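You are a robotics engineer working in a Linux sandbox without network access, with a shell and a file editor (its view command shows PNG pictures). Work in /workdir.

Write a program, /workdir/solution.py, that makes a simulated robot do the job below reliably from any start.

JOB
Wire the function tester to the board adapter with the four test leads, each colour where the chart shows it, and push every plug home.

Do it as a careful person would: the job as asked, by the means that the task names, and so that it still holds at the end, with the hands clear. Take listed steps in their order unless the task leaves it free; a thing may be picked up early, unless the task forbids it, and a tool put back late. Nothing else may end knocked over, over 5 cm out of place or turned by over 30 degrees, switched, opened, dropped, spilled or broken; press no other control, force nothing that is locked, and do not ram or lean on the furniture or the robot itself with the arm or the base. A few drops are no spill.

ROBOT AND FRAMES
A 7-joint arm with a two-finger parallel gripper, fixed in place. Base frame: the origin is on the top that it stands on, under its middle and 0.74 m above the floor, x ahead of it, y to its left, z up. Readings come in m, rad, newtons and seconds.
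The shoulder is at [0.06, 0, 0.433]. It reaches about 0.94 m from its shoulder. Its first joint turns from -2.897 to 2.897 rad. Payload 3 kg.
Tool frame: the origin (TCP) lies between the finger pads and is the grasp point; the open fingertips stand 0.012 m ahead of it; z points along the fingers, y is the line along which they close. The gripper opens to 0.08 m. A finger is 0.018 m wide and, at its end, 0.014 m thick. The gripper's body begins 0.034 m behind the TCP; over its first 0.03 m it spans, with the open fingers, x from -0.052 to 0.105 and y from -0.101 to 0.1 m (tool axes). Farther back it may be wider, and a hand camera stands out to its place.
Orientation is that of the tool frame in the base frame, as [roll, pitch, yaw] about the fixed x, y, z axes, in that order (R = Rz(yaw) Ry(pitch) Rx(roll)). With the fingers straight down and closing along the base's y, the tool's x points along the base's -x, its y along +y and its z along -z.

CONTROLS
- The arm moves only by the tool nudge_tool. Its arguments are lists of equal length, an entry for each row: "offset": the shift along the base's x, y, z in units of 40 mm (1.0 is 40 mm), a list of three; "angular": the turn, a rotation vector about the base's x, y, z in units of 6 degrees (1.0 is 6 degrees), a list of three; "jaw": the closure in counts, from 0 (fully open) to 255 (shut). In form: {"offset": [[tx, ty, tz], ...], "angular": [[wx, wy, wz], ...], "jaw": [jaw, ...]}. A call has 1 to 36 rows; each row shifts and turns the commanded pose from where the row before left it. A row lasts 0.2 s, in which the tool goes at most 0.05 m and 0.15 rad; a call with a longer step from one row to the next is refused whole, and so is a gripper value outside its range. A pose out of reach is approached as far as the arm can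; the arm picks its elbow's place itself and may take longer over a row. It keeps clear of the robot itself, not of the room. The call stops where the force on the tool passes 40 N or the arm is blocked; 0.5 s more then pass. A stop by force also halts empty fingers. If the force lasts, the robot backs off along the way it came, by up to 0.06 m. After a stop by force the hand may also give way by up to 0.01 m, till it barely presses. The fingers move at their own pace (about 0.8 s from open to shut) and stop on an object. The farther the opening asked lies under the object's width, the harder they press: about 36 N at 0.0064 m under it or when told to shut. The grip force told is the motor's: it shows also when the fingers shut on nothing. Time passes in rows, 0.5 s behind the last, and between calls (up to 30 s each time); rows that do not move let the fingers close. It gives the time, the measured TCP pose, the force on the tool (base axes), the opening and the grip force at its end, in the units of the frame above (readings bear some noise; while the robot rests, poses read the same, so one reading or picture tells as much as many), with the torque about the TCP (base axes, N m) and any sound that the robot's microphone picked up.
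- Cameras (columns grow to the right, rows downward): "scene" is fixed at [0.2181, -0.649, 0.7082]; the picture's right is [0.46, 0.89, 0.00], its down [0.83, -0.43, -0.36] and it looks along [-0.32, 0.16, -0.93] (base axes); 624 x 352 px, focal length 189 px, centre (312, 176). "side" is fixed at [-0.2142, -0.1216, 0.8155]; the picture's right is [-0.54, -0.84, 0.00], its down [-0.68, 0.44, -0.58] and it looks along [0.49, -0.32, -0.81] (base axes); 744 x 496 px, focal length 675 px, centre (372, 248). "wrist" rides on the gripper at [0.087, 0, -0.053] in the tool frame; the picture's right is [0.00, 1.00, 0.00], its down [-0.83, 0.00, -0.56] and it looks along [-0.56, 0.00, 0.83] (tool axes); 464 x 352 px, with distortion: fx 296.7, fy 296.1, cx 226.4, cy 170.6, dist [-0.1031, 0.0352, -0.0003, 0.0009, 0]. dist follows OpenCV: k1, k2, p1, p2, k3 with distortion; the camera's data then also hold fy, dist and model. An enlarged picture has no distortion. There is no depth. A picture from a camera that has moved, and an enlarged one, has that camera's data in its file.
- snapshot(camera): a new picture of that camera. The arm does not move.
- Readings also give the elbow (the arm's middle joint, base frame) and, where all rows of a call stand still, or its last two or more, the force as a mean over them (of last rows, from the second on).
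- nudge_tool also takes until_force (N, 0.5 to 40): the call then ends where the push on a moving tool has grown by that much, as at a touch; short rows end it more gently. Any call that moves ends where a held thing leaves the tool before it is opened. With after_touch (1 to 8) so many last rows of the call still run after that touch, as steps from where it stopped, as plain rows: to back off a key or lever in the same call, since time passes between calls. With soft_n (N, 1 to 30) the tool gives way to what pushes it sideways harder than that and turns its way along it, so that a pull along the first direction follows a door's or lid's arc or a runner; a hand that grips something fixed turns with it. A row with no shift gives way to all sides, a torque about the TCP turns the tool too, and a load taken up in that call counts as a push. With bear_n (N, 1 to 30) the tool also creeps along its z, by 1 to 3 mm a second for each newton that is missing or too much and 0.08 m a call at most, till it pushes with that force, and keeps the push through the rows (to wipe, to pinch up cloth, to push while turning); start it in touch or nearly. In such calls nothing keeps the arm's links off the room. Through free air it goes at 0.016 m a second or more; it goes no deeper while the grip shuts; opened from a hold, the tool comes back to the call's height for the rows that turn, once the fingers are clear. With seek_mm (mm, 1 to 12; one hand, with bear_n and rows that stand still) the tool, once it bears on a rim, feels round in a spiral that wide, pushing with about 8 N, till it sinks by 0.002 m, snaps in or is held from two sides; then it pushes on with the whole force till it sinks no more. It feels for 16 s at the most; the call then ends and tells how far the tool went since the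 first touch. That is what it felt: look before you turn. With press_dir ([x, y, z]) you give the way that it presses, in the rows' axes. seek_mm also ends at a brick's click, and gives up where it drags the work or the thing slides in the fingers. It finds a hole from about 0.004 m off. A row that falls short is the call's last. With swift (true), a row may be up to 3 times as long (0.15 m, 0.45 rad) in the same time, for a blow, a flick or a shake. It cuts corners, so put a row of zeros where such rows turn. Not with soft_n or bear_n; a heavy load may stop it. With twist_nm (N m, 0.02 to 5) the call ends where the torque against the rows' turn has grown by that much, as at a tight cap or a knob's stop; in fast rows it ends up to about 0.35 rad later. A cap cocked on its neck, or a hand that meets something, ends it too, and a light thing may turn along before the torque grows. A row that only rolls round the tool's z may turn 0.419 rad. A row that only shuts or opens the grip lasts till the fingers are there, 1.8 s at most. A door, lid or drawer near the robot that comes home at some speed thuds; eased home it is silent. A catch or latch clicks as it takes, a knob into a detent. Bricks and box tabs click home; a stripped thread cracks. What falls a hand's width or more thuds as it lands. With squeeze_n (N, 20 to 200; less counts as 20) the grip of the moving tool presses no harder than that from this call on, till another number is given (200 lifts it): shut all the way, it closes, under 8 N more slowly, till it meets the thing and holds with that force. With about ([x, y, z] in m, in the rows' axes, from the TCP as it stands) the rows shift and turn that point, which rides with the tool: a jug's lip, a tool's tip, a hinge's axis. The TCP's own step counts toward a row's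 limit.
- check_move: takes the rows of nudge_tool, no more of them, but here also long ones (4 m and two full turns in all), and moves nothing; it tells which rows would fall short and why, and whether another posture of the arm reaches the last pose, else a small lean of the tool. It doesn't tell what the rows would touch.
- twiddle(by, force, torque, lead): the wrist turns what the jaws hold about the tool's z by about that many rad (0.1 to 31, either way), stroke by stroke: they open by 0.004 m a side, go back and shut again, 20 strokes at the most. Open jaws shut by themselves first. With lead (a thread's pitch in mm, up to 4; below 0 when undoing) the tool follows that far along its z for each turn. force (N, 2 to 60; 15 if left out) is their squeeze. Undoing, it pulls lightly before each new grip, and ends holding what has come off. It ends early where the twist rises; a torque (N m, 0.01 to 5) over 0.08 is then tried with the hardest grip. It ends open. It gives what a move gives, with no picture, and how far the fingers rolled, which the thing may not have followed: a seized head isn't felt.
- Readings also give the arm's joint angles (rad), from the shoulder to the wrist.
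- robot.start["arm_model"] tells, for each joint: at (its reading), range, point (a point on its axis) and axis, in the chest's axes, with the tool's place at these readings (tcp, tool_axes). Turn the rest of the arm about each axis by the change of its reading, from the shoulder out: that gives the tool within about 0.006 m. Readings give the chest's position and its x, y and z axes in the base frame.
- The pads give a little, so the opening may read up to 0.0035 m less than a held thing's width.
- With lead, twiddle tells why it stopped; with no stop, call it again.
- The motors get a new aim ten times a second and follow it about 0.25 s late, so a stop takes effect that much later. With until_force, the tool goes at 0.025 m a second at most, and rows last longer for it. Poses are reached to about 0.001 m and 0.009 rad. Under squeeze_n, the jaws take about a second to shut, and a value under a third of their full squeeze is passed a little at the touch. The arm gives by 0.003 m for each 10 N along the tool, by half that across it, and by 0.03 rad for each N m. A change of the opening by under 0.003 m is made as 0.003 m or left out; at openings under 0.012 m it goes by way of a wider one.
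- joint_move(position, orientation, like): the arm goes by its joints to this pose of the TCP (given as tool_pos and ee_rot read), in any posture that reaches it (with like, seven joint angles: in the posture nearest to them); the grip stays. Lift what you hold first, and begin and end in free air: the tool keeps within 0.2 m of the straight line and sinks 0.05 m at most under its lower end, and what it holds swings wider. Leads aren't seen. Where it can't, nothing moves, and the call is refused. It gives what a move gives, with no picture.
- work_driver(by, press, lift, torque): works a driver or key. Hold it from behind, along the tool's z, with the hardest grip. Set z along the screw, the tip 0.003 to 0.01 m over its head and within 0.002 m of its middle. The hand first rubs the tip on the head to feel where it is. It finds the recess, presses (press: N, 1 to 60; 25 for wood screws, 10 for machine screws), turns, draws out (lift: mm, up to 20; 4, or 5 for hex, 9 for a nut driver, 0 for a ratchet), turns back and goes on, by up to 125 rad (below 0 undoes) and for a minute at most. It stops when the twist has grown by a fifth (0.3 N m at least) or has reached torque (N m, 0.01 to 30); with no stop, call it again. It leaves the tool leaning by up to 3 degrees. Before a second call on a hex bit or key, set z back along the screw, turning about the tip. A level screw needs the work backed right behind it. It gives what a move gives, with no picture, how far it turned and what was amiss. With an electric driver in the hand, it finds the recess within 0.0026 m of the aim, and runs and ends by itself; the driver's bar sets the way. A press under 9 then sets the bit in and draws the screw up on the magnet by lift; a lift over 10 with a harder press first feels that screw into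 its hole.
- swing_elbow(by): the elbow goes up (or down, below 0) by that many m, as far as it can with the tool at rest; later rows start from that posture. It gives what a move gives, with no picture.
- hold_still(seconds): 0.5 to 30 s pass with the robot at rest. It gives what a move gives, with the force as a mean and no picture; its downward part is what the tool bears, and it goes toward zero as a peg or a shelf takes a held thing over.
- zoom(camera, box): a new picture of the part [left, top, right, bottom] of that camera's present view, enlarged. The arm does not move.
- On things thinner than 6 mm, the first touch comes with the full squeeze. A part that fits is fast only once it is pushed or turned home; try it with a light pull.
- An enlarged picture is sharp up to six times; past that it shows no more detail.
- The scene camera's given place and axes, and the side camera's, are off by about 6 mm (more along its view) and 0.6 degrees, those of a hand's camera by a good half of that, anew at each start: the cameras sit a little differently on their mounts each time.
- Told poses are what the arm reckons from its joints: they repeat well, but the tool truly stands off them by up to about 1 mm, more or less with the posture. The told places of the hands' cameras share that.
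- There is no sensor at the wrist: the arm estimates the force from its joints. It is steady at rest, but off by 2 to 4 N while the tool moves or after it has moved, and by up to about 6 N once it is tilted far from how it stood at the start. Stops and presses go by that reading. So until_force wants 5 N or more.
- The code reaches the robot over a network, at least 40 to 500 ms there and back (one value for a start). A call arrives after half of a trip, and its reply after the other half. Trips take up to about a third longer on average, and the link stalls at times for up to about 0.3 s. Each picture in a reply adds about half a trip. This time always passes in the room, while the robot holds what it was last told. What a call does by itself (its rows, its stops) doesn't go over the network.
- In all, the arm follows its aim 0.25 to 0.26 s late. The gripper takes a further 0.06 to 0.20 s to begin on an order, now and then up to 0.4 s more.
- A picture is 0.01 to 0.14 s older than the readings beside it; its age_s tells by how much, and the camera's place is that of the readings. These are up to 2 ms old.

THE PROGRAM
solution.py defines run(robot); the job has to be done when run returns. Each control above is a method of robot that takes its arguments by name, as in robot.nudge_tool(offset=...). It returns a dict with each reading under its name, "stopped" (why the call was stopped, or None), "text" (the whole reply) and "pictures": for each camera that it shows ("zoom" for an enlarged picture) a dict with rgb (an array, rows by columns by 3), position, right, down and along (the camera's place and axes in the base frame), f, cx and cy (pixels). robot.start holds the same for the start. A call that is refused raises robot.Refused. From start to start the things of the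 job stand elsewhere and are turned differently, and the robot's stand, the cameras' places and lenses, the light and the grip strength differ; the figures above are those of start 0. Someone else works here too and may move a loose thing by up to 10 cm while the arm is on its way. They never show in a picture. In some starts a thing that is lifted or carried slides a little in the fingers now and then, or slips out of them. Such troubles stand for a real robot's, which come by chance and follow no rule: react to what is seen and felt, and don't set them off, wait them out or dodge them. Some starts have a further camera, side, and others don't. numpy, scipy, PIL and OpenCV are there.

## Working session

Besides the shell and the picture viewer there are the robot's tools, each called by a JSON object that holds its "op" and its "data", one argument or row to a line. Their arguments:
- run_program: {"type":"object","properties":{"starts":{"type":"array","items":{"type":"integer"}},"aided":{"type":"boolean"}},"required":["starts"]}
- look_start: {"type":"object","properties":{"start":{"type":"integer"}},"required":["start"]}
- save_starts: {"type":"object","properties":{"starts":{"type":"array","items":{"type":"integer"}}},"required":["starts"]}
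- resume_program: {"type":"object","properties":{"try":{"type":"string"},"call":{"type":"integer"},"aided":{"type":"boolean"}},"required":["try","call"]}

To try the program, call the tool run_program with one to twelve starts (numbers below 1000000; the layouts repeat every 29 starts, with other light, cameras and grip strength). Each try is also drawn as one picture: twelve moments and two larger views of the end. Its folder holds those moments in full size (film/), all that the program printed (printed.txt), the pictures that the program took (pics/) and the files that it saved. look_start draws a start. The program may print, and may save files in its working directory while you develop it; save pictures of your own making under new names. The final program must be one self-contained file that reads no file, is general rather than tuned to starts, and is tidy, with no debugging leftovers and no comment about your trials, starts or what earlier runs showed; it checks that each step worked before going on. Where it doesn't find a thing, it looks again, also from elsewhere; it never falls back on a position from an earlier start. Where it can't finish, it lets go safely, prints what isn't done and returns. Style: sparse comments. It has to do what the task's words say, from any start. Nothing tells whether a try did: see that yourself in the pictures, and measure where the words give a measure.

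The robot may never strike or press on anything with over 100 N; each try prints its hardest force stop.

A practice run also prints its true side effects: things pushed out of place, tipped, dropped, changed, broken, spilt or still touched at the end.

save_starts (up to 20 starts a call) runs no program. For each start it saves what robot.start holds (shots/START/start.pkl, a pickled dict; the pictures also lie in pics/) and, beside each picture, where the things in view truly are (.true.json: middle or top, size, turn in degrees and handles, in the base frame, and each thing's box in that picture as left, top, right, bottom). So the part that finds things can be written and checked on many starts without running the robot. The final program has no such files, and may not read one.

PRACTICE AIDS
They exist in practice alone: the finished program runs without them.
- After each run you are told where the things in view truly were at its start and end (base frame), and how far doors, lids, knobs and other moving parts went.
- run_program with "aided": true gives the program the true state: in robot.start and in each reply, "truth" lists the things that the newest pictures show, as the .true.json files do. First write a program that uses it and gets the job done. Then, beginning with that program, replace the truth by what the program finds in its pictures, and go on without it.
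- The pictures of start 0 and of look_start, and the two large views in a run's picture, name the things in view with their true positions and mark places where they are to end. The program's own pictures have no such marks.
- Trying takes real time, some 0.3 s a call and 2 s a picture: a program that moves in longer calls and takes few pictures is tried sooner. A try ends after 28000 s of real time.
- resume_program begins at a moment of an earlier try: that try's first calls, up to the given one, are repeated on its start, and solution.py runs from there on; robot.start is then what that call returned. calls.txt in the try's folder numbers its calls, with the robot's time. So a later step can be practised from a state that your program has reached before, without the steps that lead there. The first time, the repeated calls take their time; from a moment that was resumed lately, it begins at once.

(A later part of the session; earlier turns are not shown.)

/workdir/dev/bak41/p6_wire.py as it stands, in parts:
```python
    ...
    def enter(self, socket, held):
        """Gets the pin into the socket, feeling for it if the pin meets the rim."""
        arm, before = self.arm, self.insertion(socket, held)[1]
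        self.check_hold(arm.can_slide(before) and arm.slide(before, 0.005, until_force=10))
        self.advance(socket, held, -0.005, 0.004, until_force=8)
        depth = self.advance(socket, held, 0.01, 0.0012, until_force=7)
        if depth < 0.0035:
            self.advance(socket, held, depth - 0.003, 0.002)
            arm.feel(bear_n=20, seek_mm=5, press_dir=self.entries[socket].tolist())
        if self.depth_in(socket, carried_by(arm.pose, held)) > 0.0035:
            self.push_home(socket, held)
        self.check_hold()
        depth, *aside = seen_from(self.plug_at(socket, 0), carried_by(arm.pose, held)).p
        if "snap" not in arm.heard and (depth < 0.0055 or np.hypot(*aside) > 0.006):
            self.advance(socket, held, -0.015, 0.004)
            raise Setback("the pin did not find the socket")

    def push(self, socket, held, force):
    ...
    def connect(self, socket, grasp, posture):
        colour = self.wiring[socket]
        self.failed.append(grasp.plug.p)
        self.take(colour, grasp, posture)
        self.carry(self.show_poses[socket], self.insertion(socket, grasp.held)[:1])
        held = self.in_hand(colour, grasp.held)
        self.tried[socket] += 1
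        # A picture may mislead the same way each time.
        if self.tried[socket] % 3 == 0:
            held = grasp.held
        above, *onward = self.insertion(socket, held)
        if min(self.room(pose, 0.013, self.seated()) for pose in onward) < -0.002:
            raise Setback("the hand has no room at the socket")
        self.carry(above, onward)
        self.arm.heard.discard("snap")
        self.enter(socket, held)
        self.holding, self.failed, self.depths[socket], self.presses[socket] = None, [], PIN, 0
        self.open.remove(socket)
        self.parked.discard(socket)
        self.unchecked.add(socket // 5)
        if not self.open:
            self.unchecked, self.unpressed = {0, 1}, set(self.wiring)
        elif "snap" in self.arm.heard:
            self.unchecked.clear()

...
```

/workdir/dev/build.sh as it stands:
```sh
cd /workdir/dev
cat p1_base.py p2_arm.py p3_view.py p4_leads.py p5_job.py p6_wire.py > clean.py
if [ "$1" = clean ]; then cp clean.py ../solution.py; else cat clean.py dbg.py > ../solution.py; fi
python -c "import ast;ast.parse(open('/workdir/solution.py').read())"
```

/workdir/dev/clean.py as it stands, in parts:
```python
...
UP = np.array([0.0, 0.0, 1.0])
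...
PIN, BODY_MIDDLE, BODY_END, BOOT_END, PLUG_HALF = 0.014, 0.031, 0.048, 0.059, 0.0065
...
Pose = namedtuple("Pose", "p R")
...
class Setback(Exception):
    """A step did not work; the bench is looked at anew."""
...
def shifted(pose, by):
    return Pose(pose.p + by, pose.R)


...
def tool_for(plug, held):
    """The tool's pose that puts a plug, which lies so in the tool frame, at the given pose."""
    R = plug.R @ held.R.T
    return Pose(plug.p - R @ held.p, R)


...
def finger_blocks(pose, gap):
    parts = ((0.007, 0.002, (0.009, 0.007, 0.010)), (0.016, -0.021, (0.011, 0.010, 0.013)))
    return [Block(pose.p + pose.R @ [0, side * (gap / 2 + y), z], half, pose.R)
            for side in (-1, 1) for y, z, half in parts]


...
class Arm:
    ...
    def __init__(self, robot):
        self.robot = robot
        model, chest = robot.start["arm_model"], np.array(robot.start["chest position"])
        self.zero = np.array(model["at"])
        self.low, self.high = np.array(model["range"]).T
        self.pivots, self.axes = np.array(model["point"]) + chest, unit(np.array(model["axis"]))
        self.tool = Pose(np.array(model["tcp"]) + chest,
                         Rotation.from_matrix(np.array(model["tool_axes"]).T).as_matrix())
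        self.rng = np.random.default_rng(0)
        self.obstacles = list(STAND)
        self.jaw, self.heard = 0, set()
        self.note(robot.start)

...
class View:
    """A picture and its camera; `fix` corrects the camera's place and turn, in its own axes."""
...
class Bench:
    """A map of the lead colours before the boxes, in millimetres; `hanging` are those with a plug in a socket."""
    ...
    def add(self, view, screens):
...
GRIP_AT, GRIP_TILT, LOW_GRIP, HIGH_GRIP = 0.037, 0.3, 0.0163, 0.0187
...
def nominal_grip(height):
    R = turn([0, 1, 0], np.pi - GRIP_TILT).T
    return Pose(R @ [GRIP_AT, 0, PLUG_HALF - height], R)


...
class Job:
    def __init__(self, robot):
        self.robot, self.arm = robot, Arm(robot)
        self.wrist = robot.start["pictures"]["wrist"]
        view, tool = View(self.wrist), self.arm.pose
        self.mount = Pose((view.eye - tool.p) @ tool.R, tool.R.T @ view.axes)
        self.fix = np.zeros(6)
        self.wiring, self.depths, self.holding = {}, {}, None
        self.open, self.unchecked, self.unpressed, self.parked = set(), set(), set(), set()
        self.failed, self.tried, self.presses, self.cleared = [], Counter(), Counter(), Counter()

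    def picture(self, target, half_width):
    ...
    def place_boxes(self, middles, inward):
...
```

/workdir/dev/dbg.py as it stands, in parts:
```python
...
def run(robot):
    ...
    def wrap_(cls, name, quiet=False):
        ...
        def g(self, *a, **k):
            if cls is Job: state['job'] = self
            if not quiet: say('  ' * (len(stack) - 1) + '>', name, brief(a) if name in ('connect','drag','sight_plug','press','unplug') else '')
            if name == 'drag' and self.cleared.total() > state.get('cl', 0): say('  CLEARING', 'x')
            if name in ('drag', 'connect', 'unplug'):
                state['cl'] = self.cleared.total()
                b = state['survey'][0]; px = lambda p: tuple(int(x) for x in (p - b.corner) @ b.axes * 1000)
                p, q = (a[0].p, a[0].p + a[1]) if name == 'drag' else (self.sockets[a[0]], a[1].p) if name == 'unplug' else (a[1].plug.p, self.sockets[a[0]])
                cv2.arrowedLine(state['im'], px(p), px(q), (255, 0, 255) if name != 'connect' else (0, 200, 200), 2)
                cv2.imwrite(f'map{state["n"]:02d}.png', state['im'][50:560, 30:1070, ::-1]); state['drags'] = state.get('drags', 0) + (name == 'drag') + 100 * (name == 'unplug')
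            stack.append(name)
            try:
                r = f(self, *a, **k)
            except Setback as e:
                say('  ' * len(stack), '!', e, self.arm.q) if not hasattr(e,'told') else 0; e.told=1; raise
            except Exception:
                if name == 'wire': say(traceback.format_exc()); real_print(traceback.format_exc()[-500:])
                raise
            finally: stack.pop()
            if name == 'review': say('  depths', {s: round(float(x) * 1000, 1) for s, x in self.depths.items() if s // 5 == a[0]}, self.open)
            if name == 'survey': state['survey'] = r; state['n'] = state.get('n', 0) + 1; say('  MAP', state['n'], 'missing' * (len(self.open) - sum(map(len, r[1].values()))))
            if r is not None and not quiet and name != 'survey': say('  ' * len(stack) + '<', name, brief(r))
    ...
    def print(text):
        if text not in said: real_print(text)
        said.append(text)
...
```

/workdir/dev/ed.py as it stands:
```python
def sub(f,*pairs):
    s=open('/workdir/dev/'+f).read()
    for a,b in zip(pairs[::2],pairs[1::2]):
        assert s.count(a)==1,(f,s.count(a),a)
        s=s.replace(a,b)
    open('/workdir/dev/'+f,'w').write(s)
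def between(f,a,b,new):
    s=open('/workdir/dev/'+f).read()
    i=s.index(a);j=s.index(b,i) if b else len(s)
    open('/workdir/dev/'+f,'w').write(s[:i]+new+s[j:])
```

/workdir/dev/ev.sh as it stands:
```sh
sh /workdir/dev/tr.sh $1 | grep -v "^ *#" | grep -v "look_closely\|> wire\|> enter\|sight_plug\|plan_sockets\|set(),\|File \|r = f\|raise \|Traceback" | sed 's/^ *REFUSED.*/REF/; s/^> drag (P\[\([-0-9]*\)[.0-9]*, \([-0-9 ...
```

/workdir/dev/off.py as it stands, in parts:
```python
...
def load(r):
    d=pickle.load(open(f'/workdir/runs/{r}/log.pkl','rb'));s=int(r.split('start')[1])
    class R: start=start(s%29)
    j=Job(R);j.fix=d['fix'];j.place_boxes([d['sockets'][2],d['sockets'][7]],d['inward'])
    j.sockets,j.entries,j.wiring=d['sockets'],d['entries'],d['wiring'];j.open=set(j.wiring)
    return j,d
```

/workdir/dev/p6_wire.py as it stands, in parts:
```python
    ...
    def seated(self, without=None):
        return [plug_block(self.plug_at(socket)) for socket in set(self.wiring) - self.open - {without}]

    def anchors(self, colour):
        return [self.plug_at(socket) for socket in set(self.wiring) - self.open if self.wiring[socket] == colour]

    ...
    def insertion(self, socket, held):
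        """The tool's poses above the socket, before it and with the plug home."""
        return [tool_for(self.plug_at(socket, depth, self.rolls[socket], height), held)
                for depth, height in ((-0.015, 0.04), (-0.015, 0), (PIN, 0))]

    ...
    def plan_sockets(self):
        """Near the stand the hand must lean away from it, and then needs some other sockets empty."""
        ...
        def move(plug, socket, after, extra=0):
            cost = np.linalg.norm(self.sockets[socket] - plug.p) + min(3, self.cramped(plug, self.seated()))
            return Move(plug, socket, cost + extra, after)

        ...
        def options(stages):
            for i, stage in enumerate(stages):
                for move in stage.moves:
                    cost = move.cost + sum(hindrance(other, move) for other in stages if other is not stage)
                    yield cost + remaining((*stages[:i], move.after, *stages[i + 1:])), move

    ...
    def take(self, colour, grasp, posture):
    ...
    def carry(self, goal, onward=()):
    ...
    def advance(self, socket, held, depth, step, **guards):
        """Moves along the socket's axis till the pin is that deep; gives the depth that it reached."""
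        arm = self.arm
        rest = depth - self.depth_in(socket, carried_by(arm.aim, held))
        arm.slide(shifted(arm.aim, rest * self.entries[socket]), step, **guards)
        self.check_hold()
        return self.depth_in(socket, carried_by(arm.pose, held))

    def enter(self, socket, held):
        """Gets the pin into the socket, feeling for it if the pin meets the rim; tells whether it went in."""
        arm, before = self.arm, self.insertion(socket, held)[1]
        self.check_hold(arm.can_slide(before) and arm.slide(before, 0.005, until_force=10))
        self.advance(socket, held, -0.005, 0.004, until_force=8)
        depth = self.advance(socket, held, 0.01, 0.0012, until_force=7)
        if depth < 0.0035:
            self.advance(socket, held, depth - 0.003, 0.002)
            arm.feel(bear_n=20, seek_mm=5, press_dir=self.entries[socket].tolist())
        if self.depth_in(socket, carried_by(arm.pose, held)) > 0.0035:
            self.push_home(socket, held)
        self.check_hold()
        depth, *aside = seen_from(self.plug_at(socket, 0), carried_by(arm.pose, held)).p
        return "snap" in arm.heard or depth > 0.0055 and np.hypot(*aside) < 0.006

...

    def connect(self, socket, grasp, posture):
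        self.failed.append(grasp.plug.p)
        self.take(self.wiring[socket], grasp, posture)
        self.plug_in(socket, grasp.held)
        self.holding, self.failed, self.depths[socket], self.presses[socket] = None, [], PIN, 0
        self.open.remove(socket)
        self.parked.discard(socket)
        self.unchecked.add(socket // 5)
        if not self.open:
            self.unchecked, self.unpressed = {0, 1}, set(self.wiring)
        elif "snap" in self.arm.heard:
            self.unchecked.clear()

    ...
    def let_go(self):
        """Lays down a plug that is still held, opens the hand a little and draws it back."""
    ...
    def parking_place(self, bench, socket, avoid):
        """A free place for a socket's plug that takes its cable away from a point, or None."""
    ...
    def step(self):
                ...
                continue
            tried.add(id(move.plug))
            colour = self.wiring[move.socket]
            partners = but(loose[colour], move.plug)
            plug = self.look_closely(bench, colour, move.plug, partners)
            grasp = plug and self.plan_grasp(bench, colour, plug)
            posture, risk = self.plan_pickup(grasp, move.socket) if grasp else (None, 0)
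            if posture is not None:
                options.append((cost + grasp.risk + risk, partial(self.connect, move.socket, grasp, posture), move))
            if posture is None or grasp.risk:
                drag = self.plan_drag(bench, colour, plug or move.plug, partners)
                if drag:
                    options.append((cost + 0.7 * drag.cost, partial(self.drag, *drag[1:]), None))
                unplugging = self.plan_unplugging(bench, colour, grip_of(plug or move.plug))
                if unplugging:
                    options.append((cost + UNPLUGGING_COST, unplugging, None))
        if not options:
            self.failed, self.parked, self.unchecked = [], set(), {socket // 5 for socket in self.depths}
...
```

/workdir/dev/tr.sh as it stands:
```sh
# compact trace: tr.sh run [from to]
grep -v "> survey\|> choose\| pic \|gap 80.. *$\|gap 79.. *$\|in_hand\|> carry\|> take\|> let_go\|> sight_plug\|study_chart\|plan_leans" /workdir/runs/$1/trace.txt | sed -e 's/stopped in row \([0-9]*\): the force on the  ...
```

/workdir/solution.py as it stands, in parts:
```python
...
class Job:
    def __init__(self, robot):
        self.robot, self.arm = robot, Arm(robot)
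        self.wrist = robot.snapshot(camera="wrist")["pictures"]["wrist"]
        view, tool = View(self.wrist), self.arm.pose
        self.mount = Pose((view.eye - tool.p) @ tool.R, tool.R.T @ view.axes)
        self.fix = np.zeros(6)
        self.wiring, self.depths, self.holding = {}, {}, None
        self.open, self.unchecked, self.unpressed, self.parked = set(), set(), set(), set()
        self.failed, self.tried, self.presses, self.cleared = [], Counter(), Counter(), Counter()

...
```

View /workdir/v/m.png

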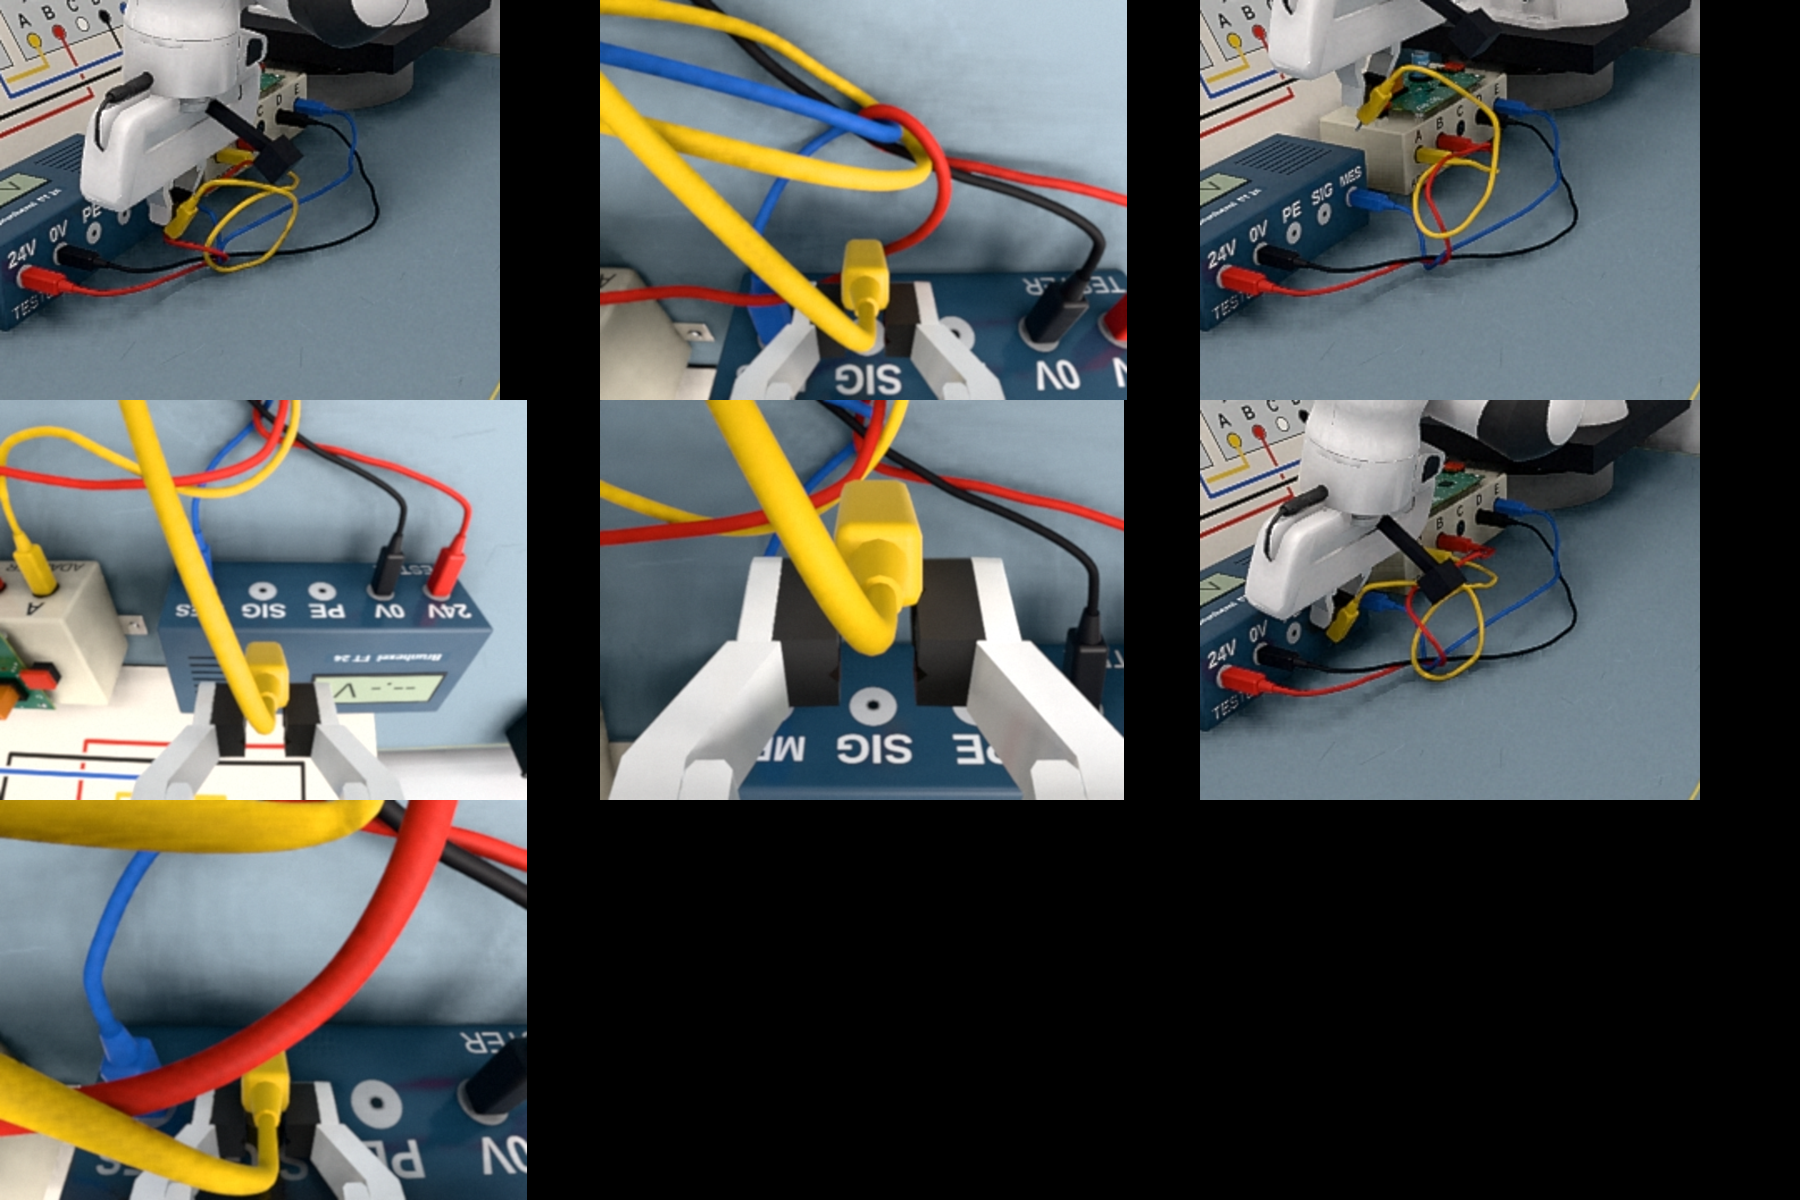

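```bash
cd /workdir; cat > dev/t72.py <<'E'
import glob,re,os
tot=0; rows=[]
for f in sorted(glob.glob('runs/0[34]*_start*/trace.txt')):
    r=int(f[5:8])
    if r<32 or r in (39,40) or r>42 and r<47: continue
    L=open(f).read().split('\n')
    for i,l in enumerate(L):
        if l.strip().startswith('> enter'):
            tot+=1
            blk=[]
            for m in L[i+1:]:
                if not m.strip().startswith(('#','!','SHORT')): break
                blk.append(m)
            if any('seek' in m for m in blk):
                con=[x for x in L[:i] if '> connect' in x][-1]
                k=[j for j,m in enumerate(blk) if 'seek' in m][0]
                print(f[5:-10],int(f[14:-10])%29,con.strip()[11],'MISS' if any('!' in m for m in blk) else 'ok  ','snap' if any('snap' in m for m in blk) else '    ', re.findall(r'gap ([\d.]+)',blk[0])[0], re.findall(r'touch: (\[.*?\])',blk[k]), ['S' if 'stopped' in m else '-' for m in blk[:3]])
print(tot)
E
python dev/t72.py
```

```text
032_start120 4 5 ok   snap 12.0 ['[0.0093, 0.0092, 0.0002]'] ['-', '-', 'S']
032_start120 4 9 ok   snap 12.0 ['[0.0075, 0.0072, 0.0007]'] ['-', '-', 'S']
032_start121 5 5 ok   snap 12.2 ['[0.0088, 0.0085, 0.0005]'] ['-', '-', 'S']
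032_start121 5 9 ok   snap 12.2 ['[0.0094, 0.0087, 0.0003]'] ['-', '-', 'S']
032_start121 5 4 ok   snap 12.2 ['[0.0094, 0.0089, 0.0002]'] ['-', '-', 'S']
032_start122 6 4 ok   snap 12.2 ['[0.0002, 0.0131, 0.0006]'] ['-', '-', 'S']
032_start122 6 1 ok   snap 12.0 ['[0.0002, 0.0096, 0.0006]'] ['-', '-', 'S']
032_start122 6 0 ok   snap 12.2 ['[0.0, 0.0125, 0.0004]'] ['-', '-', 'S']
032_start122 6 6 ok   snap 12.2 ['[0.0004, 0.0128, -0.0001]'] ['-', '-', 'S']
032_start122 6 9 ok   snap 12.2 ['[0.0005, 0.0133, 0.0]'] ['-', '-', 'S']
032_start124 8 9 ok   snap 12.2 ['[-0.0109, -0.0004, 0.0007]'] ['-', '-', 'S']
032_start124 8 1 ok   snap 12.0 ['[-0.0126, 0.0001, 0.0004]'] ['-', '-', 'S']
032_start124 8 6 ok   snap 12.0 ['[-0.0132, 0.0002, -0.0002]'] ['-', '-', 'S']
032_start124 8 8 ok   snap 12.0 ['[-0.0103, -0.0003, 0.0007]'] ['-', '-', 'S']
032_start125 9 5 ok   snap 12.3 ['[-0.0103, 0.0001, 0.0009]'] ['-', '-', 'S']
032_start127 11 4 ok   snap 12.2 ['[0.0077, 0.0074, 0.0005]'] ['-', '-', 'S']
032_start127 11 9 MISS      12.2 ['[0.0045, 0.0052, -0.0049]'] ['-', '-', 'S']
032_start127 11 9 ok        12.2 ['[0.0045, 0.0059, -0.0028]'] ['-', '-', 'S']
032_start127 11 6 MISS      15.4 ['[0.0031, 0.0031, 0.0042]'] ['-', '-', 'S']
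032_start127 11 1 ok   snap 11.9 ['[0.0081, 0.0083, 0.0008]'] ['-', '-', 'S']
032_start127 11 0 ok   snap 12.4 ['[0.0069, 0.0068, 0.0006]'] ['-', '-', 'S']
032_start127 11 1 ok        16.2 ['[0.0035, 0.004, -0.0042]'] ['-', '-', 'S']
032_start127 11 4 ok        12.4 ['[0.0048, 0.0053, 0.0034]'] ['-', '-', 'S']
032_start128 12 6 ok   snap 12.2 ['[0.0085, 0.0084, 0.0008]'] ['-', '-', 'S']
032_start128 12 5 ok   snap 12.4 ['[0.0059, 0.0058, 0.0004]'] ['-', '-', 'S']
032_start128 12 1 ok   snap 12.2 ['[0.0096, 0.0093, -0.0003]'] ['-', '-', 'S']
032_start129 13 9 MISS      12.1 ['[0.0036, 0.0042, -0.0053]'] ['-', '-', 'S']
032_start129 13 9 ok   snap 12.1 ['[0.0101, 0.0107, -0.0018]'] ['-', '-', 'S']
032_start130 14 9 ok   snap 12.0 ['[-0.01, -0.0007, 0.0006]'] ['-', '-', 'S']
032_start130 14 5 ok   snap 12.0 ['[-0.0108, 0.0002, 0.0008]'] ['-', '-', 'S']
032_start130 14 3 MISS      12.4 ['[-0.0044, -0.0001, 0.0087]'] ['-', '-', 'S']
032_start130 14 6 ok   snap 12.2 ['[-0.0124, -0.0001, 0.0005]'] ['-', '-', 'S']
032_start130 14 5 ok        12.4 ['[-0.0051, -0.0007, 0.006]'] ['-', '-', 'S']
032_start130 14 8 MISS      16.3 ['[-0.0002, 0.0026, 0.0046]'] ['-', '-', 'S']
032_start131 15 4 ok   snap 11.9 ['[0.0076, 0.0075, 0.0007]'] ['-', '-', 'S']
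032_start131 15 9 ok   snap 11.9 ['[0.0097, 0.0105, -0.0016]'] ['-', '-', 'S']
033_start132 16 1 ok   snap 12.2 ['[-0.0099, 0.0, 0.0005]'] ['-', '-', 'S']
033_start132 16 9 ok   snap 12.2 ['[-0.0126, -0.0004, 0.0003]'] ['-', '-', 'S']
033_start132 16 4 ok   snap 12.2 ['[-0.0127, -0.0002, 0.0003]'] ['-', '-', 'S']
033_start132 16 6 ok   snap 12.2 ['[-0.0099, 0.0001, 0.0005]'] ['-', '-', 'S']
033_start132 16 8 ok   snap 12.2 ['[-0.012, -0.0002, 0.0008]'] ['-', '-', 'S']
033_start132 16 3 ok   snap 12.2 ['[-0.0141, -0.0004, -0.0012]'] ['-', '-', 'S']
033_start132 16 5 ok   snap 12.2 ['[-0.0106, 0.0001, 0.0007]'] ['-', '-', 'S']
033_start133 17 5 ok   snap 12.3 ['[-0.013, 0.0, -0.0004]'] ['-', '-', 'S']
033_start133 17 6 ok   snap 12.2 ['[-0.0129, 0.0002, -0.0001]'] ['-', '-', 'S']
033_start137 21 3 ok   snap 12.2 ['[0.0074, 0.0076, 0.0009]'] ['-', '-', 'S']
033_start137 21 4 ok   snap 12.2 ['[0.0104, 0.01, -0.0005]'] ['-', '-', 'S']
033_start138 22 9 ok   snap 12.2 ['[0.01, 0.0109, -0.0004]'] ['-', '-', 'S']
033_start139 23 9 MISS      15.5 ['[-0.0018, -0.0011, 0.0033]'] ['-', '-', 'S']
033_start139 23 4 ok   snap 12.2 ['[-0.0112, 0.0001, 0.001]'] ['-', '-', 'S']
033_start139 23 9 MISS      12.2 ['[0.0, 0.0026, 0.0047]'] ['-', '-', 'S']
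033_start139 23 6 ok   snap 11.9 ['[-0.0112, 0.0003, 0.0007]'] ['-', '-', 'S']
033_start139 23 5 ok   snap 17.2 ['[-0.0103, -0.0003, -0.0022]'] ['-', '-', 'S']
033_start141 25 9 MISS      12.0 ['[0.0019, -0.0018, 0.005]'] ['-', '-', 'S']
033_start141 25 9 ok        12.0 ['[0.0048, 0.0056, -0.003]'] ['-', '-', 'S']
033_start142 26 9 ok   snap 12.2 ['[-0.0122, -0.0007, 0.0004]'] ['-', '-', 'S']
033_start142 26 5 ok   snap 12.2 ['[-0.0106, -0.0001, 0.0]'] ['-', '-', 'S']
033_start143 27 1 ok   snap 11.8 ['[-0.0099, 0.0, 0.0006]'] ['-', '-', 'S']
033_start143 27 4 ok   snap 11.8 ['[-0.0131, 0.0005, -0.0003]'] ['-', '-', 'S']
033_start143 27 9 ok   snap 11.8 ['[-0.0144, 0.0011, -0.0015]'] ['-', '-', 'S']
033_start143 27 6 ok   snap 11.8 ['[-0.0132, 0.0004, -0.0005]'] ['-', '-', 'S']
033_start148 3 9 MISS      12.2 ['[0.0018, -0.0016, 0.0046]'] ['-', '-', 'S']
033_start148 3 9 ok   snap 12.2 ['[0.005, 0.0055, -0.0039]'] ['-', '-', 'S']
033_start148 3 3 ok        12.5 ['[0.0035, 0.0038, 0.0055]'] ['-', '-', 'S']
033_start148 3 1 ok   snap 12.2 ['[0.0071, 0.0077, 0.0011]'] ['-', '-', 'S']
033_start159 14 8 ok   snap 12.2 ['[-0.0103, -0.0008, 0.0015]'] ['-', '-', 'S']
034_start134 18 1 ok   snap 12.2 ['[0.0068, 0.0073, 0.0009]'] ['-', '-', 'S']
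034_start135 19 4 ok   snap 12.3 ['[0.0091, 0.0093, 0.0003]'] ['-', '-', 'S']
034_start135 19 6 ok   snap 12.3 ['[0.0066, 0.007, -0.0002]'] ['-', '-', 'S']
034_start135 19 5 ok   snap 12.3 ['[0.0092, 0.0096, -0.0006]'] ['-', '-', 'S']
034_start135 19 9 ok   snap 12.1 ['[0.0098, 0.0109, -0.0014]'] ['-', '-', 'S']
034_start135 19 3 ok   snap 12.1 ['[0.0098, 0.0101, 0.0]'] ['-', '-', 'S']
034_start135 19 1 ok   snap 12.1 ['[0.0069, 0.0067, 0.0006]'] ['-', '-', 'S']
034_start135 19 0 ok   snap 12.1 ['[0.0076, 0.0072, 0.0009]'] ['-', '-', 'S']
034_start136 20 9 ok   snap 12.2 ['[0.0069, 0.0066, 0.0006]'] ['-', '-', 'S']
034_start136 20 1 ok   snap 12.1 ['[0.007, 0.0075, 0.0014]'] ['-', '-', 'S']
034_start136 20 1 ok   snap 12.2 ['[0.0091, 0.0087, 0.0004]'] ['-', '-', 'S']
034_start140 24 1 ok   snap 12.3 ['[0.0069, 0.0068, 0.0008]'] ['-', '-', 'S']
034_start144 28 5 ok   snap 12.2 ['[0.0076, 0.0075, 0.0009]'] ['-', '-', 'S']
034_start145 0 5 ok   snap 12.2 ['[0.0102, 0.0093, 0.002]'] ['-', '-', 'S']
034_start145 0 4 ok   snap 12.4 ['[0.0096, 0.0104, -0.0011]'] ['-', '-', 'S']
034_start145 0 0 ok   snap 12.2 ['[0.0073, 0.0072, 0.001]'] ['-', '-', 'S']
034_start145 0 1 ok   snap 12.2 ['[0.0081, 0.0083, 0.0014]'] ['-', '-', 'S']
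034_start147 2 0 ok   snap 12.0 ['[-0.0003, 0.0135, 0.0001]'] ['-', '-', 'S']
034_start147 2 3 ok   snap 12.0 ['[-0.0002, 0.0099, 0.0007]'] ['-', '-', 'S']
034_start156 11 5 ok   snap 12.1 ['[0.009, 0.0093, 0.0001]'] ['-', '-', 'S']
034_start157 12 0 ok   snap 12.4 ['[0.0088, 0.0083, 0.0007]'] ['-', '-', 'S']
034_start168 23 9 ok   snap 12.2 ['[-0.0116, -0.0004, 0.0003]'] ['-', '-', 'S']
034_start168 23 0 ok        11.9 ['[-0.0049, 0.0002, -0.0014]'] ['-', '-', 'S']
034_start170 25 6 ok   snap 12.3 ['[0.0103, 0.0102, -0.0005]'] ['-', '-', 'S']
034_start170 25 8 ok        12.3 ['[0.0044, 0.0045, -0.0022]'] ['-', '-', 'S']
034_start170 25 1 ok   snap 12.3 ['[0.0071, 0.0073, 0.0008]'] ['-', '-', 'S']
034_start170 25 4 ok   snap 12.3 ['[0.007, 0.0071, 0.001]'] ['-', '-', 'S']
034_start170 25 5 ok   snap 12.3 ['[0.0072, 0.0071, 0.0009]'] ['-', '-', 'S']
034_start177 3 6 ok   snap 12.2 ['[0.0091, 0.0088, 0.0002]'] ['-', '-', 'S']
034_start177 3 4 ok   snap 12.2 ['[0.0087, 0.0098, -0.0001]'] ['-', '-', 'S']
034_start177 3 1 ok   snap 12.2 ['[0.009, 0.0094, 0.0006]'] ['-', '-', 'S']
034_start177 3 3 ok   snap 12.2 ['[0.0091, 0.0094, 0.0002]'] ['-', '-', 'S']
034_start177 3 5 ok   snap 12.2 ['[0.0099, 0.0102, -0.001]'] ['-', '-', 'S']
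034_start177 3 3 ok        12.2 ['[0.005, 0.0054, 0.0023]'] ['-', '-', 'S']
034_start177 3 3 ok        12.2 ['[0.0023, 0.0029, 0.0005]'] ['-', '-', 'S']
035_start149 4 6 ok   snap 12.0 ['[0.0073, 0.0071, 0.0009]'] ['-', '-', 'S']
035_start149 4 3 ok   snap 12.0 ['[0.0073, 0.0074, 0.0008]'] ['-', '-', 'S']
035_start149 4 5 ok   snap 12.0 ['[0.0071, 0.0073, 0.0009]'] ['-', '-', 'S']
035_start150 5 0 ok   snap 12.2 ['[0.0082, 0.0078, 0.0007]'] ['-', '-', 'S']
035_start150 5 3 ok   snap 12.2 ['[0.01, 0.0107, 0.0]'] ['-', '-', 'S']
035_start150 5 6 ok   snap 12.2 ['[0.0076, 0.0074, 0.0006]'] ['-', '-', 'S']
035_start151 6 6 ok   snap 12.4 ['[-0.0001, 0.0098, 0.0005]'] ['-', '-', 'S']
035_start151 6 9 ok   snap 12.2 ['[0.0004, 0.0127, 0.0005]'] ['-', '-', 'S']
035_start152 7 1 ok   snap 12.1 ['[0.0074, 0.007, 0.0019]'] ['-', '-', 'S']
035_start153 8 5 ok   snap 12.3 ['[-0.0103, -0.0002, 0.0007]'] ['-', '-', 'S']
035_start153 8 6 ok   snap 11.9 ['[-0.0127, 0.0001, 0.0008]'] ['-', '-', 'S']
035_start153 8 8 ok   snap 12.3 ['[-0.0103, -0.0005, 0.0004]'] ['-', '-', 'S']
035_start154 9 3 ok   snap 12.0 ['[-0.0128, -0.0004, -0.0003]'] ['-', '-', 'S']
035_start154 9 6 ok   snap 12.2 ['[-0.0104, 0.0004, 0.0008]'] ['-', '-', 'S']
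035_start155 10 9 ok   snap 12.2 ['[0.0074, 0.0073, 0.0006]'] ['-', '-', 'S']
035_start155 10 3 ok   snap 12.2 ['[0.0092, 0.0099, -0.0006]'] ['-', '-', 'S']
035_start155 10 0 ok   snap 12.2 ['[0.0076, 0.0073, 0.0008]'] ['-', '-', 'S']
035_start158 13 3 ok   snap 12.2 ['[0.0073, 0.0068, 0.001]'] ['-', '-', 'S']
035_start158 13 4 ok   snap 12.4 ['[0.0069, 0.0068, 0.0005]'] ['-', '-', 'S']
035_start158 13 6 ok   snap 12.2 ['[0.0073, 0.0073, 0.0011]'] ['-', '-', 'S']
035_start158 13 1 ok   snap 12.2 ['[0.0087, 0.009, 0.0007]'] ['-', '-', 'S']
035_start158 13 5 ok   snap 12.2 ['[0.0087, 0.0084, 0.0009]'] ['-', '-', 'S']
035_start158 13 0 ok   snap 12.2 ['[0.0072, 0.0073, 0.0007]'] ['-', '-', 'S']
035_start160 15 9 ok   snap 12.0 ['[0.0094, 0.0087, 0.0007]'] ['-', '-', 'S']
035_start160 15 0 ok   snap 12.0 ['[0.0089, 0.0083, 0.0006]'] ['-', '-', 'S']
035_start160 15 3 ok   snap 12.0 ['[0.0088, 0.0088, 0.0005]'] ['-', '-', 'S']
035_start160 15 5 ok   snap 12.0 ['[0.0094, 0.009, 0.0003]'] ['-', '-', 'S']
035_start161 16 6 ok   snap 12.5 ['[-0.0098, 0.0003, 0.0005]'] ['-', '-', 'S']
035_start161 16 1 ok   snap 12.1 ['[-0.0103, -0.0001, 0.001]'] ['-', '-', 'S']
035_start161 16 5 ok   snap 12.1 ['[-0.0122, 0.0001, 0.0005]'] ['-', '-', 'S']
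035_start162 17 4 ok   snap 12.2 ['[-0.0141, -0.0017, -0.0009]'] ['-', '-', 'S']
035_start162 17 3 ok   snap 12.2 ['[-0.0126, -0.0006, 0.0003]'] ['-', '-', 'S']
035_start162 17 0 ok   snap 12.2 ['[-0.0106, -0.0004, 0.0005]'] ['-', '-', 'S']
035_start162 17 6 ok        12.2 ['[-0.0094, -0.0008, 0.0005]'] ['-', '-', 'S']
035_start162 17 5 ok        12.2 ['[-0.0089, -0.0012, 0.0005]'] ['-', '-', 'S']
035_start162 17 1 ok   snap 12.2 ['[-0.0132, -0.0013, 0.0]'] ['-', '-', 'S']
035_start162 17 8 ok   snap 12.2 ['[-0.01, -0.0008, 0.0009]'] ['-', '-', 'S']
035_start163 18 5 ok   snap 12.0 ['[0.0076, 0.0073, 0.0005]'] ['-', '-', 'S']
035_start163 18 0 ok   snap 12.0 ['[0.0092, 0.009, 0.0005]'] ['-', '-', 'S']
036_start175 1 3 ok   snap 12.2 ['[0.0069, 0.0074, 0.0011]'] ['-', '-', 'S']
036_start178 4 0 ok   snap 12.1 ['[0.0074, 0.007, 0.001]'] ['-', '-', 'S']
036_start178 4 6 ok   snap 12.1 ['[0.0093, 0.0094, 0.0006]'] ['-', '-', 'S']
036_start185 11 3 ok   snap 12.0 ['[0.0071, 0.0072, 0.0009]'] ['-', '-', 'S']
036_start185 11 1 ok   snap 12.0 ['[0.0089, 0.0095, 0.0001]'] ['-', '-', 'S']
036_start185 11 9 ok   snap 12.0 ['[0.0069, 0.0072, 0.0011]'] ['-', '-', 'S']
036_start186 12 6 ok   snap 12.2 ['[0.0069, 0.0071, 0.0005]'] ['-', '-', 'S']
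036_start186 12 3 ok   snap 12.2 ['[0.0088, 0.0092, 0.0003]'] ['-', '-', 'S']
036_start188 14 4 ok   snap 12.3 ['[-0.0106, -0.0003, 0.0009]'] ['-', '-', 'S']
036_start188 14 8 ok   snap 12.3 ['[-0.0098, -0.0004, 0.0013]'] ['-', '-', 'S']
036_start190 16 4 ok        12.4 ['[-0.0085, 0.0002, 0.0012]'] ['-', '-', 'S']
036_start195 21 1 ok   snap 12.0 ['[0.0071, 0.0073, 0.001]'] ['-', '-', 'S']
036_start195 21 4 ok   snap 12.0 ['[0.0067, 0.0075, 0.0014]'] ['-', '-', 'S']
036_start196 22 1 ok   snap 12.2 ['[0.0071, 0.0076, 0.0009]'] ['-', '-', 'S']
036_start197 23 5 ok   snap 12.2 ['[-0.0112, 0.0, 0.0006]'] ['-', '-', 'S']
036_start197 23 4 ok   snap 12.2 ['[-0.0101, -0.0003, 0.001]'] ['-', '-', 'S']
036_start197 23 1 ok   snap 12.2 ['[-0.0099, -0.0001, 0.0009]'] ['-', '-', 'S']
036_start197 23 6 ok   snap 12.2 ['[-0.0098, 0.0001, 0.001]'] ['-', '-', 'S']
036_start197 23 0 ok   snap 12.2 ['[-0.0123, -0.0003, -0.001]'] ['-', '-', 'S']
036_start199 25 0 ok   snap 12.0 ['[0.007, 0.0071, 0.0008]'] ['-', '-', 'S']
036_start199 25 4 ok   snap 12.0 ['[0.0075, 0.0077, 0.0005]'] ['-', '-', 'S']
036_start199 25 3 ok   snap 12.0 ['[0.0068, 0.0073, 0.0006]'] ['-', '-', 'S']
036_start199 25 5 ok   snap 12.0 ['[0.0074, 0.0072, 0.0009]'] ['-', '-', 'S']
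036_start199 25 9 ok   snap 12.0 ['[0.0086, 0.0085, 0.0011]'] ['-', '-', 'S']
036_start201 27 4 ok   snap 12.2 ['[-0.0146, -0.0004, 0.0001]'] ['-', '-', 'S']
036_start201 27 5 ok   snap 12.2 ['[-0.0132, -0.0001, -0.0004]'] ['-', '-', 'S']
036_start201 27 6 ok   snap 12.2 ['[-0.0103, 0.0001, 0.0007]'] ['-', '-', 'S']
036_start206 3 0 ok   snap 12.2 ['[0.0098, 0.0096, 0.001]'] ['-', '-', 'S']
036_start206 3 9 MISS      12.4 ['[0.002, -0.0023, 0.005]'] ['-', 'S', 'S']
037_start179 5 3 ok   snap 12.4 ['[0.0083, 0.008, 0.0009]'] ['-', '-', 'S']
037_start179 5 6 ok   snap 12.2 ['[0.008, 0.0076, 0.0004]'] ['-', '-', 'S']
037_start179 5 5 ok   snap 12.4 ['[0.0071, 0.007, 0.0009]'] ['-', '-', 'S']
037_start180 6 3 ok   snap 12.2 ['[-0.0001, 0.012, 0.0004]'] ['-', '-', 'S']
037_start181 7 6 ok   snap 12.1 ['[0.0072, 0.0071, 0.0008]'] ['-', '-', 'S']
037_start182 8 3 ok   snap 12.3 ['[-0.0127, 0.0003, -0.0002]'] ['-', '-', 'S']
037_start182 8 5 ok   snap 12.3 ['[-0.0126, 0.0002, 0.0005]'] ['-', '-', 'S']
037_start183 9 5 ok   snap 12.2 ['[-0.0137, -0.0002, 0.0]'] ['-', '-', 'S']
037_start183 9 9 ok   snap 12.2 ['[-0.0123, -0.0007, 0.0009]'] ['-', '-', 'S']
037_start183 9 1 ok   snap 12.3 ['[-0.0094, -0.0002, 0.0011]'] ['-', '-', 'S']
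037_start184 10 9 ok   snap 12.3 ['[0.0071, 0.0074, 0.0012]'] ['-', '-', 'S']
037_start184 10 5 ok   snap 12.3 ['[0.0072, 0.0069, 0.0003]'] ['-', '-', 'S']
037_start187 13 4 ok   snap 12.3 ['[0.0096, 0.0091, 0.0001]'] ['-', '-', 'S']
037_start187 13 1 ok   snap 12.1 ['[0.0044, 0.004, 0.0008]'] ['-', '-', 'S']
037_start187 13 5 ok   snap 12.1 ['[0.0102, 0.0101, 0.0001]'] ['-', '-', 'S']
037_start189 15 6 ok   snap 12.2 ['[0.0071, 0.0071, 0.0004]'] ['-', '-', 'S']
037_start189 15 9 ok   snap 12.2 ['[0.0071, 0.0072, 0.0008]'] ['-', '-', 'S']
037_start189 15 4 ok   snap 12.2 ['[0.007, 0.0071, 0.0008]'] ['-', '-', 'S']
037_start189 15 1 ok   snap 12.2 ['[0.0072, 0.0069, 0.0007]'] ['-', '-', 'S']
037_start224 21 3 ok   snap 12.0 ['[0.0075, 0.0074, 0.0009]'] ['-', '-', 'S']
037_start224 21 8 ok        12.2 ['[0.004, 0.0045, 0.0006]'] ['-', '-', 'S']
037_start228 25 8 ok   snap 12.0 ['[0.0084, 0.0082, 0.0011]'] ['-', '-', 'S']
037_start228 25 0 ok   snap 12.0 ['[0.0074, 0.007, 0.001]'] ['-', '-', 'S']
037_start228 25 4 ok   snap 12.0 ['[0.0076, 0.0074, 0.0006]'] ['-', '-', 'S']
037_start235 3 0 ok   snap 12.0 ['[0.0074, 0.0073, 0.0014]'] ['-', '-', 'S']
037_start235 3 5 ok        12.3 ['[0.0041, 0.0044, 0.0005]'] ['-', '-', 'S']
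037_start264 3 3 ok   snap 12.4 ['[0.0069, 0.0071, 0.0009]'] ['-', '-', 'S']
042_start362 14 4 ok   snap 12.1 ['[-0.0132, 0.0002, 0.0]'] ['-', '-', 'S']
042_start362 14 5 ok   snap 12.1 ['[-0.0124, 0.0003, 0.0009]'] ['-', '-', 'S']
042_start391 14 5 ok   snap 12.4 ['[-0.0099, -0.0001, 0.0007]'] ['-', '-', 'S']
042_start400 23 1 ok   snap 12.0 ['[-0.01, 0.0002, 0.0005]'] ['-', '-', 'S']
042_start420 14 9 ok   snap 12.2 ['[-0.0099, -0.0003, 0.0004]'] ['-', '-', 'S']
042_start420 14 6 ok   snap 12.2 ['[-0.0128, 0.0001, 0.0001]'] ['-', '-', 'S']
042_start420 14 8 ok   snap 12.2 ['[-0.0131, 0.0004, 0.0]'] ['-', '-', 'S']
042_start420 14 5 ok   snap 12.2 ['[-0.0133, -0.0001, -0.0004]'] ['-', '-', 'S']
666
```

```bash
cd /workdir/dev; cp bak41/p6_wire.py .; python - <<'E'
from ed import *
sub('p6_wire.py', '''        """Gets the pin into the socket, feeling for it if the pin meets the rim."""''', '''        """Gets the pin into the socket, feeling for it if the pin meets the rim; tells whether it went in."""''')
sub('p6_wire.py', '''        if "snap" not in arm.heard and (depth < 0.0055 or np.hypot(*aside) > 0.006):
            self.advance(socket, held, -0.015, 0.004)
            raise Setback("the pin did not find the socket")
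''', '''        return "snap" in arm.heard or (depth > 0.0055 and np.hypot(*aside) < 0.006)
''')
sub('p6_wire.py', '''    def connect(self, socket, grasp, posture):
        colour = self.wiring[socket]
        self.failed.append(grasp.plug.p)
        self.take(colour, grasp, posture)
        self.carry(self.show_poses[socket], self.insertion(socket, grasp.held)[:1])
''', '''    def connect(self, bench, socket, grasp, posture):
        colour = self.wiring[socket]
        self.failed.append(grasp.plug.p)
        self.take(colour, grasp, posture)
        # After a miss the plug comes from higher up, so as not to sweep a cable before the socket.
        higher = 0.06 * (self.misses[socket] % 2) * UP
        self.carry(shifted(self.show_poses[socket], higher), [shifted(self.insertion(socket, grasp.held)[0], higher)])
''', '''        self.carry(above, onward)
        self.arm.heard.discard("snap")
        self.enter(socket, held)
''', '''        self.carry(shifted(above, higher), onward)
        self.arm.heard.discard("snap")
        if not self.enter(socket, held):
            self.misses[socket] += 1
            self.advance(socket, held, -0.015, 0.004)
            spot = self.anchors(colour) and self.parking_place(bench, socket, self.sockets[socket])
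            if spot:
                self.holding = tool_for(spot, grasp.held)
            raise Setback("the pin did not find the socket")
''', '''                options.append((cost + grasp.risk + risk, partial(self.connect, move.socket, grasp, posture), move))
''', '''                connecting = partial(self.connect, bench, move.socket, grasp, posture)
                options.append((cost + grasp.risk + risk, connecting, move))
''')
sub('p5_job.py', '''        self.failed, self.tried, self.presses, self.cleared = [], Counter(), Counter(), Counter()
''', '''        self.tried, self.misses, self.presses, self.cleared = Counter(), Counter(), Counter(), Counter()
        self.failed = []
''')
sub('dbg.py', '''            if cls is Job: state['job'] = self
''', '''            if cls is Job: state['job'] = self
            A = a
            if name == 'connect': a = a[1:]
''', "r = f(self, *a, **k)\n            except Setback", "r = f(self, *A, **k)\n            except Setback")
E
sh build.sh; sed -n '/^class View/,/^def /p' p3_view.py | head -30; cat ../runs/041_start333/pics/556_zoom.json | head -c 600
cat > probe333.py <<'E'
import pickle, numpy as np, json, sys
from PIL import Image
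sys.path.insert(0,'/workdir/dev')
import clean as S
L = pickle.load(open('/workdir/runs/042_start333/log.pkl','rb'))
start = pickle.load(open('/workdir/shots/333/start.pkl','rb'))
setup = f'''
def _setup(self):
    self.fix = np.array({L['fix'].tolist()})
    self.sockets = np.array({L['sockets'].tolist()}); self.entries = np.array({L['entries'].tolist()})
    self.place_boxes([self.sockets[2], self.sockets[7]], np.array({L['inward'].tolist()}))
    self.wiring = {dict((int(k), v) for k, v in L['wiring'].items())}; self.open = set(self.wiring)
    self.arm.jaw = 255
    self.plan_sockets(); self.open = {{3}}
    self.depths = {{s: PIN for s in self.wiring if s != 3}}
'''
exec(setup, S.__dict__)
class R: start = start
job = S.Job(R); S._setup(job)
bench = S.Bench(job.origin, job.inward, set(S.COLOURS))
for n in (553, 556, 559, 562):
    j = json.load(open(f'/workdir/runs/041_start333/pics/{n}_zoom.json')); j = j.get('camera', j)
    j['rgb'] = np.array(Image.open(f'/workdir/runs/041_start333/pics/{n}_zoom.png').convert('RGB'))
    v = S.View(j, job.fix); Rt = v.axes @ job.mount.R.T; tool = S.Pose(v.eye - Rt @ job.mount.p, Rt)
    bench.add(v, [*S.STAND, *job.boxes, *job.seated(), *S.finger_blocks(tool, 0.08)])
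job.arm.q = np.array([-0.885, 0.812, -0.456, 2.225, 0.785, 0.284, 1.147])
spot = job.parking_place(bench, 3, job.sockets[3]); print(spot)
txt = setup + f'''
_wire = Job.wire
def _probe(self):
    _setup(self)
    self.misses[3] = self.tried[3] = 1
    self.holding = tool_for(Pose(np.array({spot.p.tolist()}), np.array({spot.R.tolist()})), nominal_grip(LOW_GRIP))
    self.let_go()
    self.find_boxes = self.study_chart = self.plan_sockets = lambda: None
    _wire(self)
Job.wire = _probe
'''
src = open('/workdir/dev/clean.py').read()
src = src.replace('self.wrist = robot.start["pictures"]["wrist"]', 'self.wrist = robot.snapshot(camera="wrist")["pictures"]["wrist"]')
src = src.replace('model, chest = robot.start["arm_model"], np.array(robot.start["chest position"])', 'model, chest = %r, np.array(%r)' % (start['arm_model'], list(start['chest position'])))
open('/workdir/solution.py','w').write(src + txt + open('/workdir/dev/dbg.py').read())
E
OMP_NUM_THREADS=1 python probe333.py
```

```text
class View:
    """A picture and its camera; `fix` corrects the camera's place and turn, in its own axes."""

    def __init__(self, picture, fix=np.zeros(6)):
        self.picture, self.rgb = picture, picture["rgb"]
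        told = np.stack([picture["right"], picture["down"], picture["along"]], 1)
        self.eye = picture["position"] + told @ fix[:3]
        self.axes = told @ Rotation.from_rotvec(fix[3:]).as_matrix()
        self.f, self.centre = picture["f"], np.array([picture["cx"], picture["cy"]]) - 0.5

    def project(self, points):
        local = (points - self.eye) @ self.axes
        return self.centre + self.f * local[..., :2] / np.maximum(local[..., 2:], 0.01)

    def onto(self, pixels, point, normal=UP):
        """Where the pixels' rays meet a plane."""
        rays = ((pixels - self.centre) / self.f) @ self.axes[:, :2].T + self.axes[:, 2]
        return self.eye + rays * ((point - self.eye) @ normal / (rays @ normal))[..., None]

    def metres_per_pixel(self, points):
        return (points - self.eye) @ self.axes[:, 2] / self.f

    def warp(self, image, points):
        pixels = self.project(points).astype(np.float32)
        return cv2.remap(image, pixels[..., 0], pixels[..., 1], cv2.INTER_LINEAR)

    def cover(self, solids):
        """Mask of the pixels that these convex sets of points cover."""
        mask = np.zeros(self.rgb.shape[:2], np.uint8)
        for points in solids:
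{"position": [0.2323, -0.4026, 0.4295], "right": [0.0044, -1.0, -0.0015], "down": [-0.9909, -0.0045, 0.135], "along": [-0.135, 0.001, -0.9909], "f": 307.6, "cx": 233.0, "cy": 190.8, "age_s": 0.038}Pose(p=array([ 0.33102285, -0.6174948 ,  0.0065    ]), R=array([[ 0.19428834,  0.98094446,  0.        ],
       [-0.98094446,  0.19428834,  0.        ],
       [ 0.        , -0.        ,  1.        ]]))
```

{"op": "resume_program", "data": {
  "try": "041_start333",
  "call": 545
}}

```text
start 333: the program ran to its end; ended at 1103 s after 129 calls; force stops 0; side effects: none; picture: runs/047_start333/film.png
truly, at the start (base frame, m): red test lead middle [0.306, -0.263, 0.003]; red test plug middle [0.18, -0.345, 0.007], turned 102.0 degrees; red test plug middle [0.158, -0.238, 0.007], turned 101.0 degrees; black test lead middle [0.264, -0.613, 0.003]; black test plug middle [0.167, -0.728, 0.007], turned 118.0 degrees; black test plug middle [0.115, -0.631, 0.007], turned 118.0 degrees; yellow test lead middle [0.244, -0.208, 0.004]; yellow test plug middle [0.1, -0.167, 0.007], turned 53.0 degrees; yellow test plug middle [0.167, -0.079, 0.007], turned 52.0 degrees; blue test lead middle [0.311, -0.466, 0.003]; blue test plug middle [0.193, -0.559, 0.007], turned 107.0 degrees; blue test plug middle [0.161, -0.454, 0.007], turned 107.0 degrees
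truly, at the end (base frame, m): red test lead middle [0.148, -0.465, 0.038]; red test plug middle [0.07, -0.305, 0.036], turned -90.0 degrees; red test plug middle [0.07, -0.615, 0.036], turned 90.0 degrees; black test lead middle [0.173, -0.395, 0.015]; black test plug middle [0.07, -0.575, 0.036], turned 90.0 degrees; black test plug middle [0.07, -0.225, 0.036], turned 90.0 degrees; yellow test lead middle [0.164, -0.445, 0.042]; yellow test plug middle [0.07, -0.495, 0.036], turned -128.0 degrees; yellow test plug middle [0.07, -0.345, 0.036], turned 90.0 degrees; blue test lead middle [0.167, -0.362, 0.019]; blue test plug middle [0.07, -0.455, 0.036], turned 90.0 degrees; blue test plug middle [0.071, -0.185, 0.036], turned 89.0 degrees; wiring chart middle [-0.169, -0.395, 0.133], turned 89.0 degrees
Done: all plugs are home.
END open set() time 1102.8 calls 129 setbacks 1 drags 0
```

```bash
cd /workdir/dev; sh ev.sh 047_start333 | sed 's/depths.*//' | paste -sd'|'; sh build.sh; awk 'length>120' clean.py | head
```

```text
| 1 con3 312,-594 0 < enter True 
```

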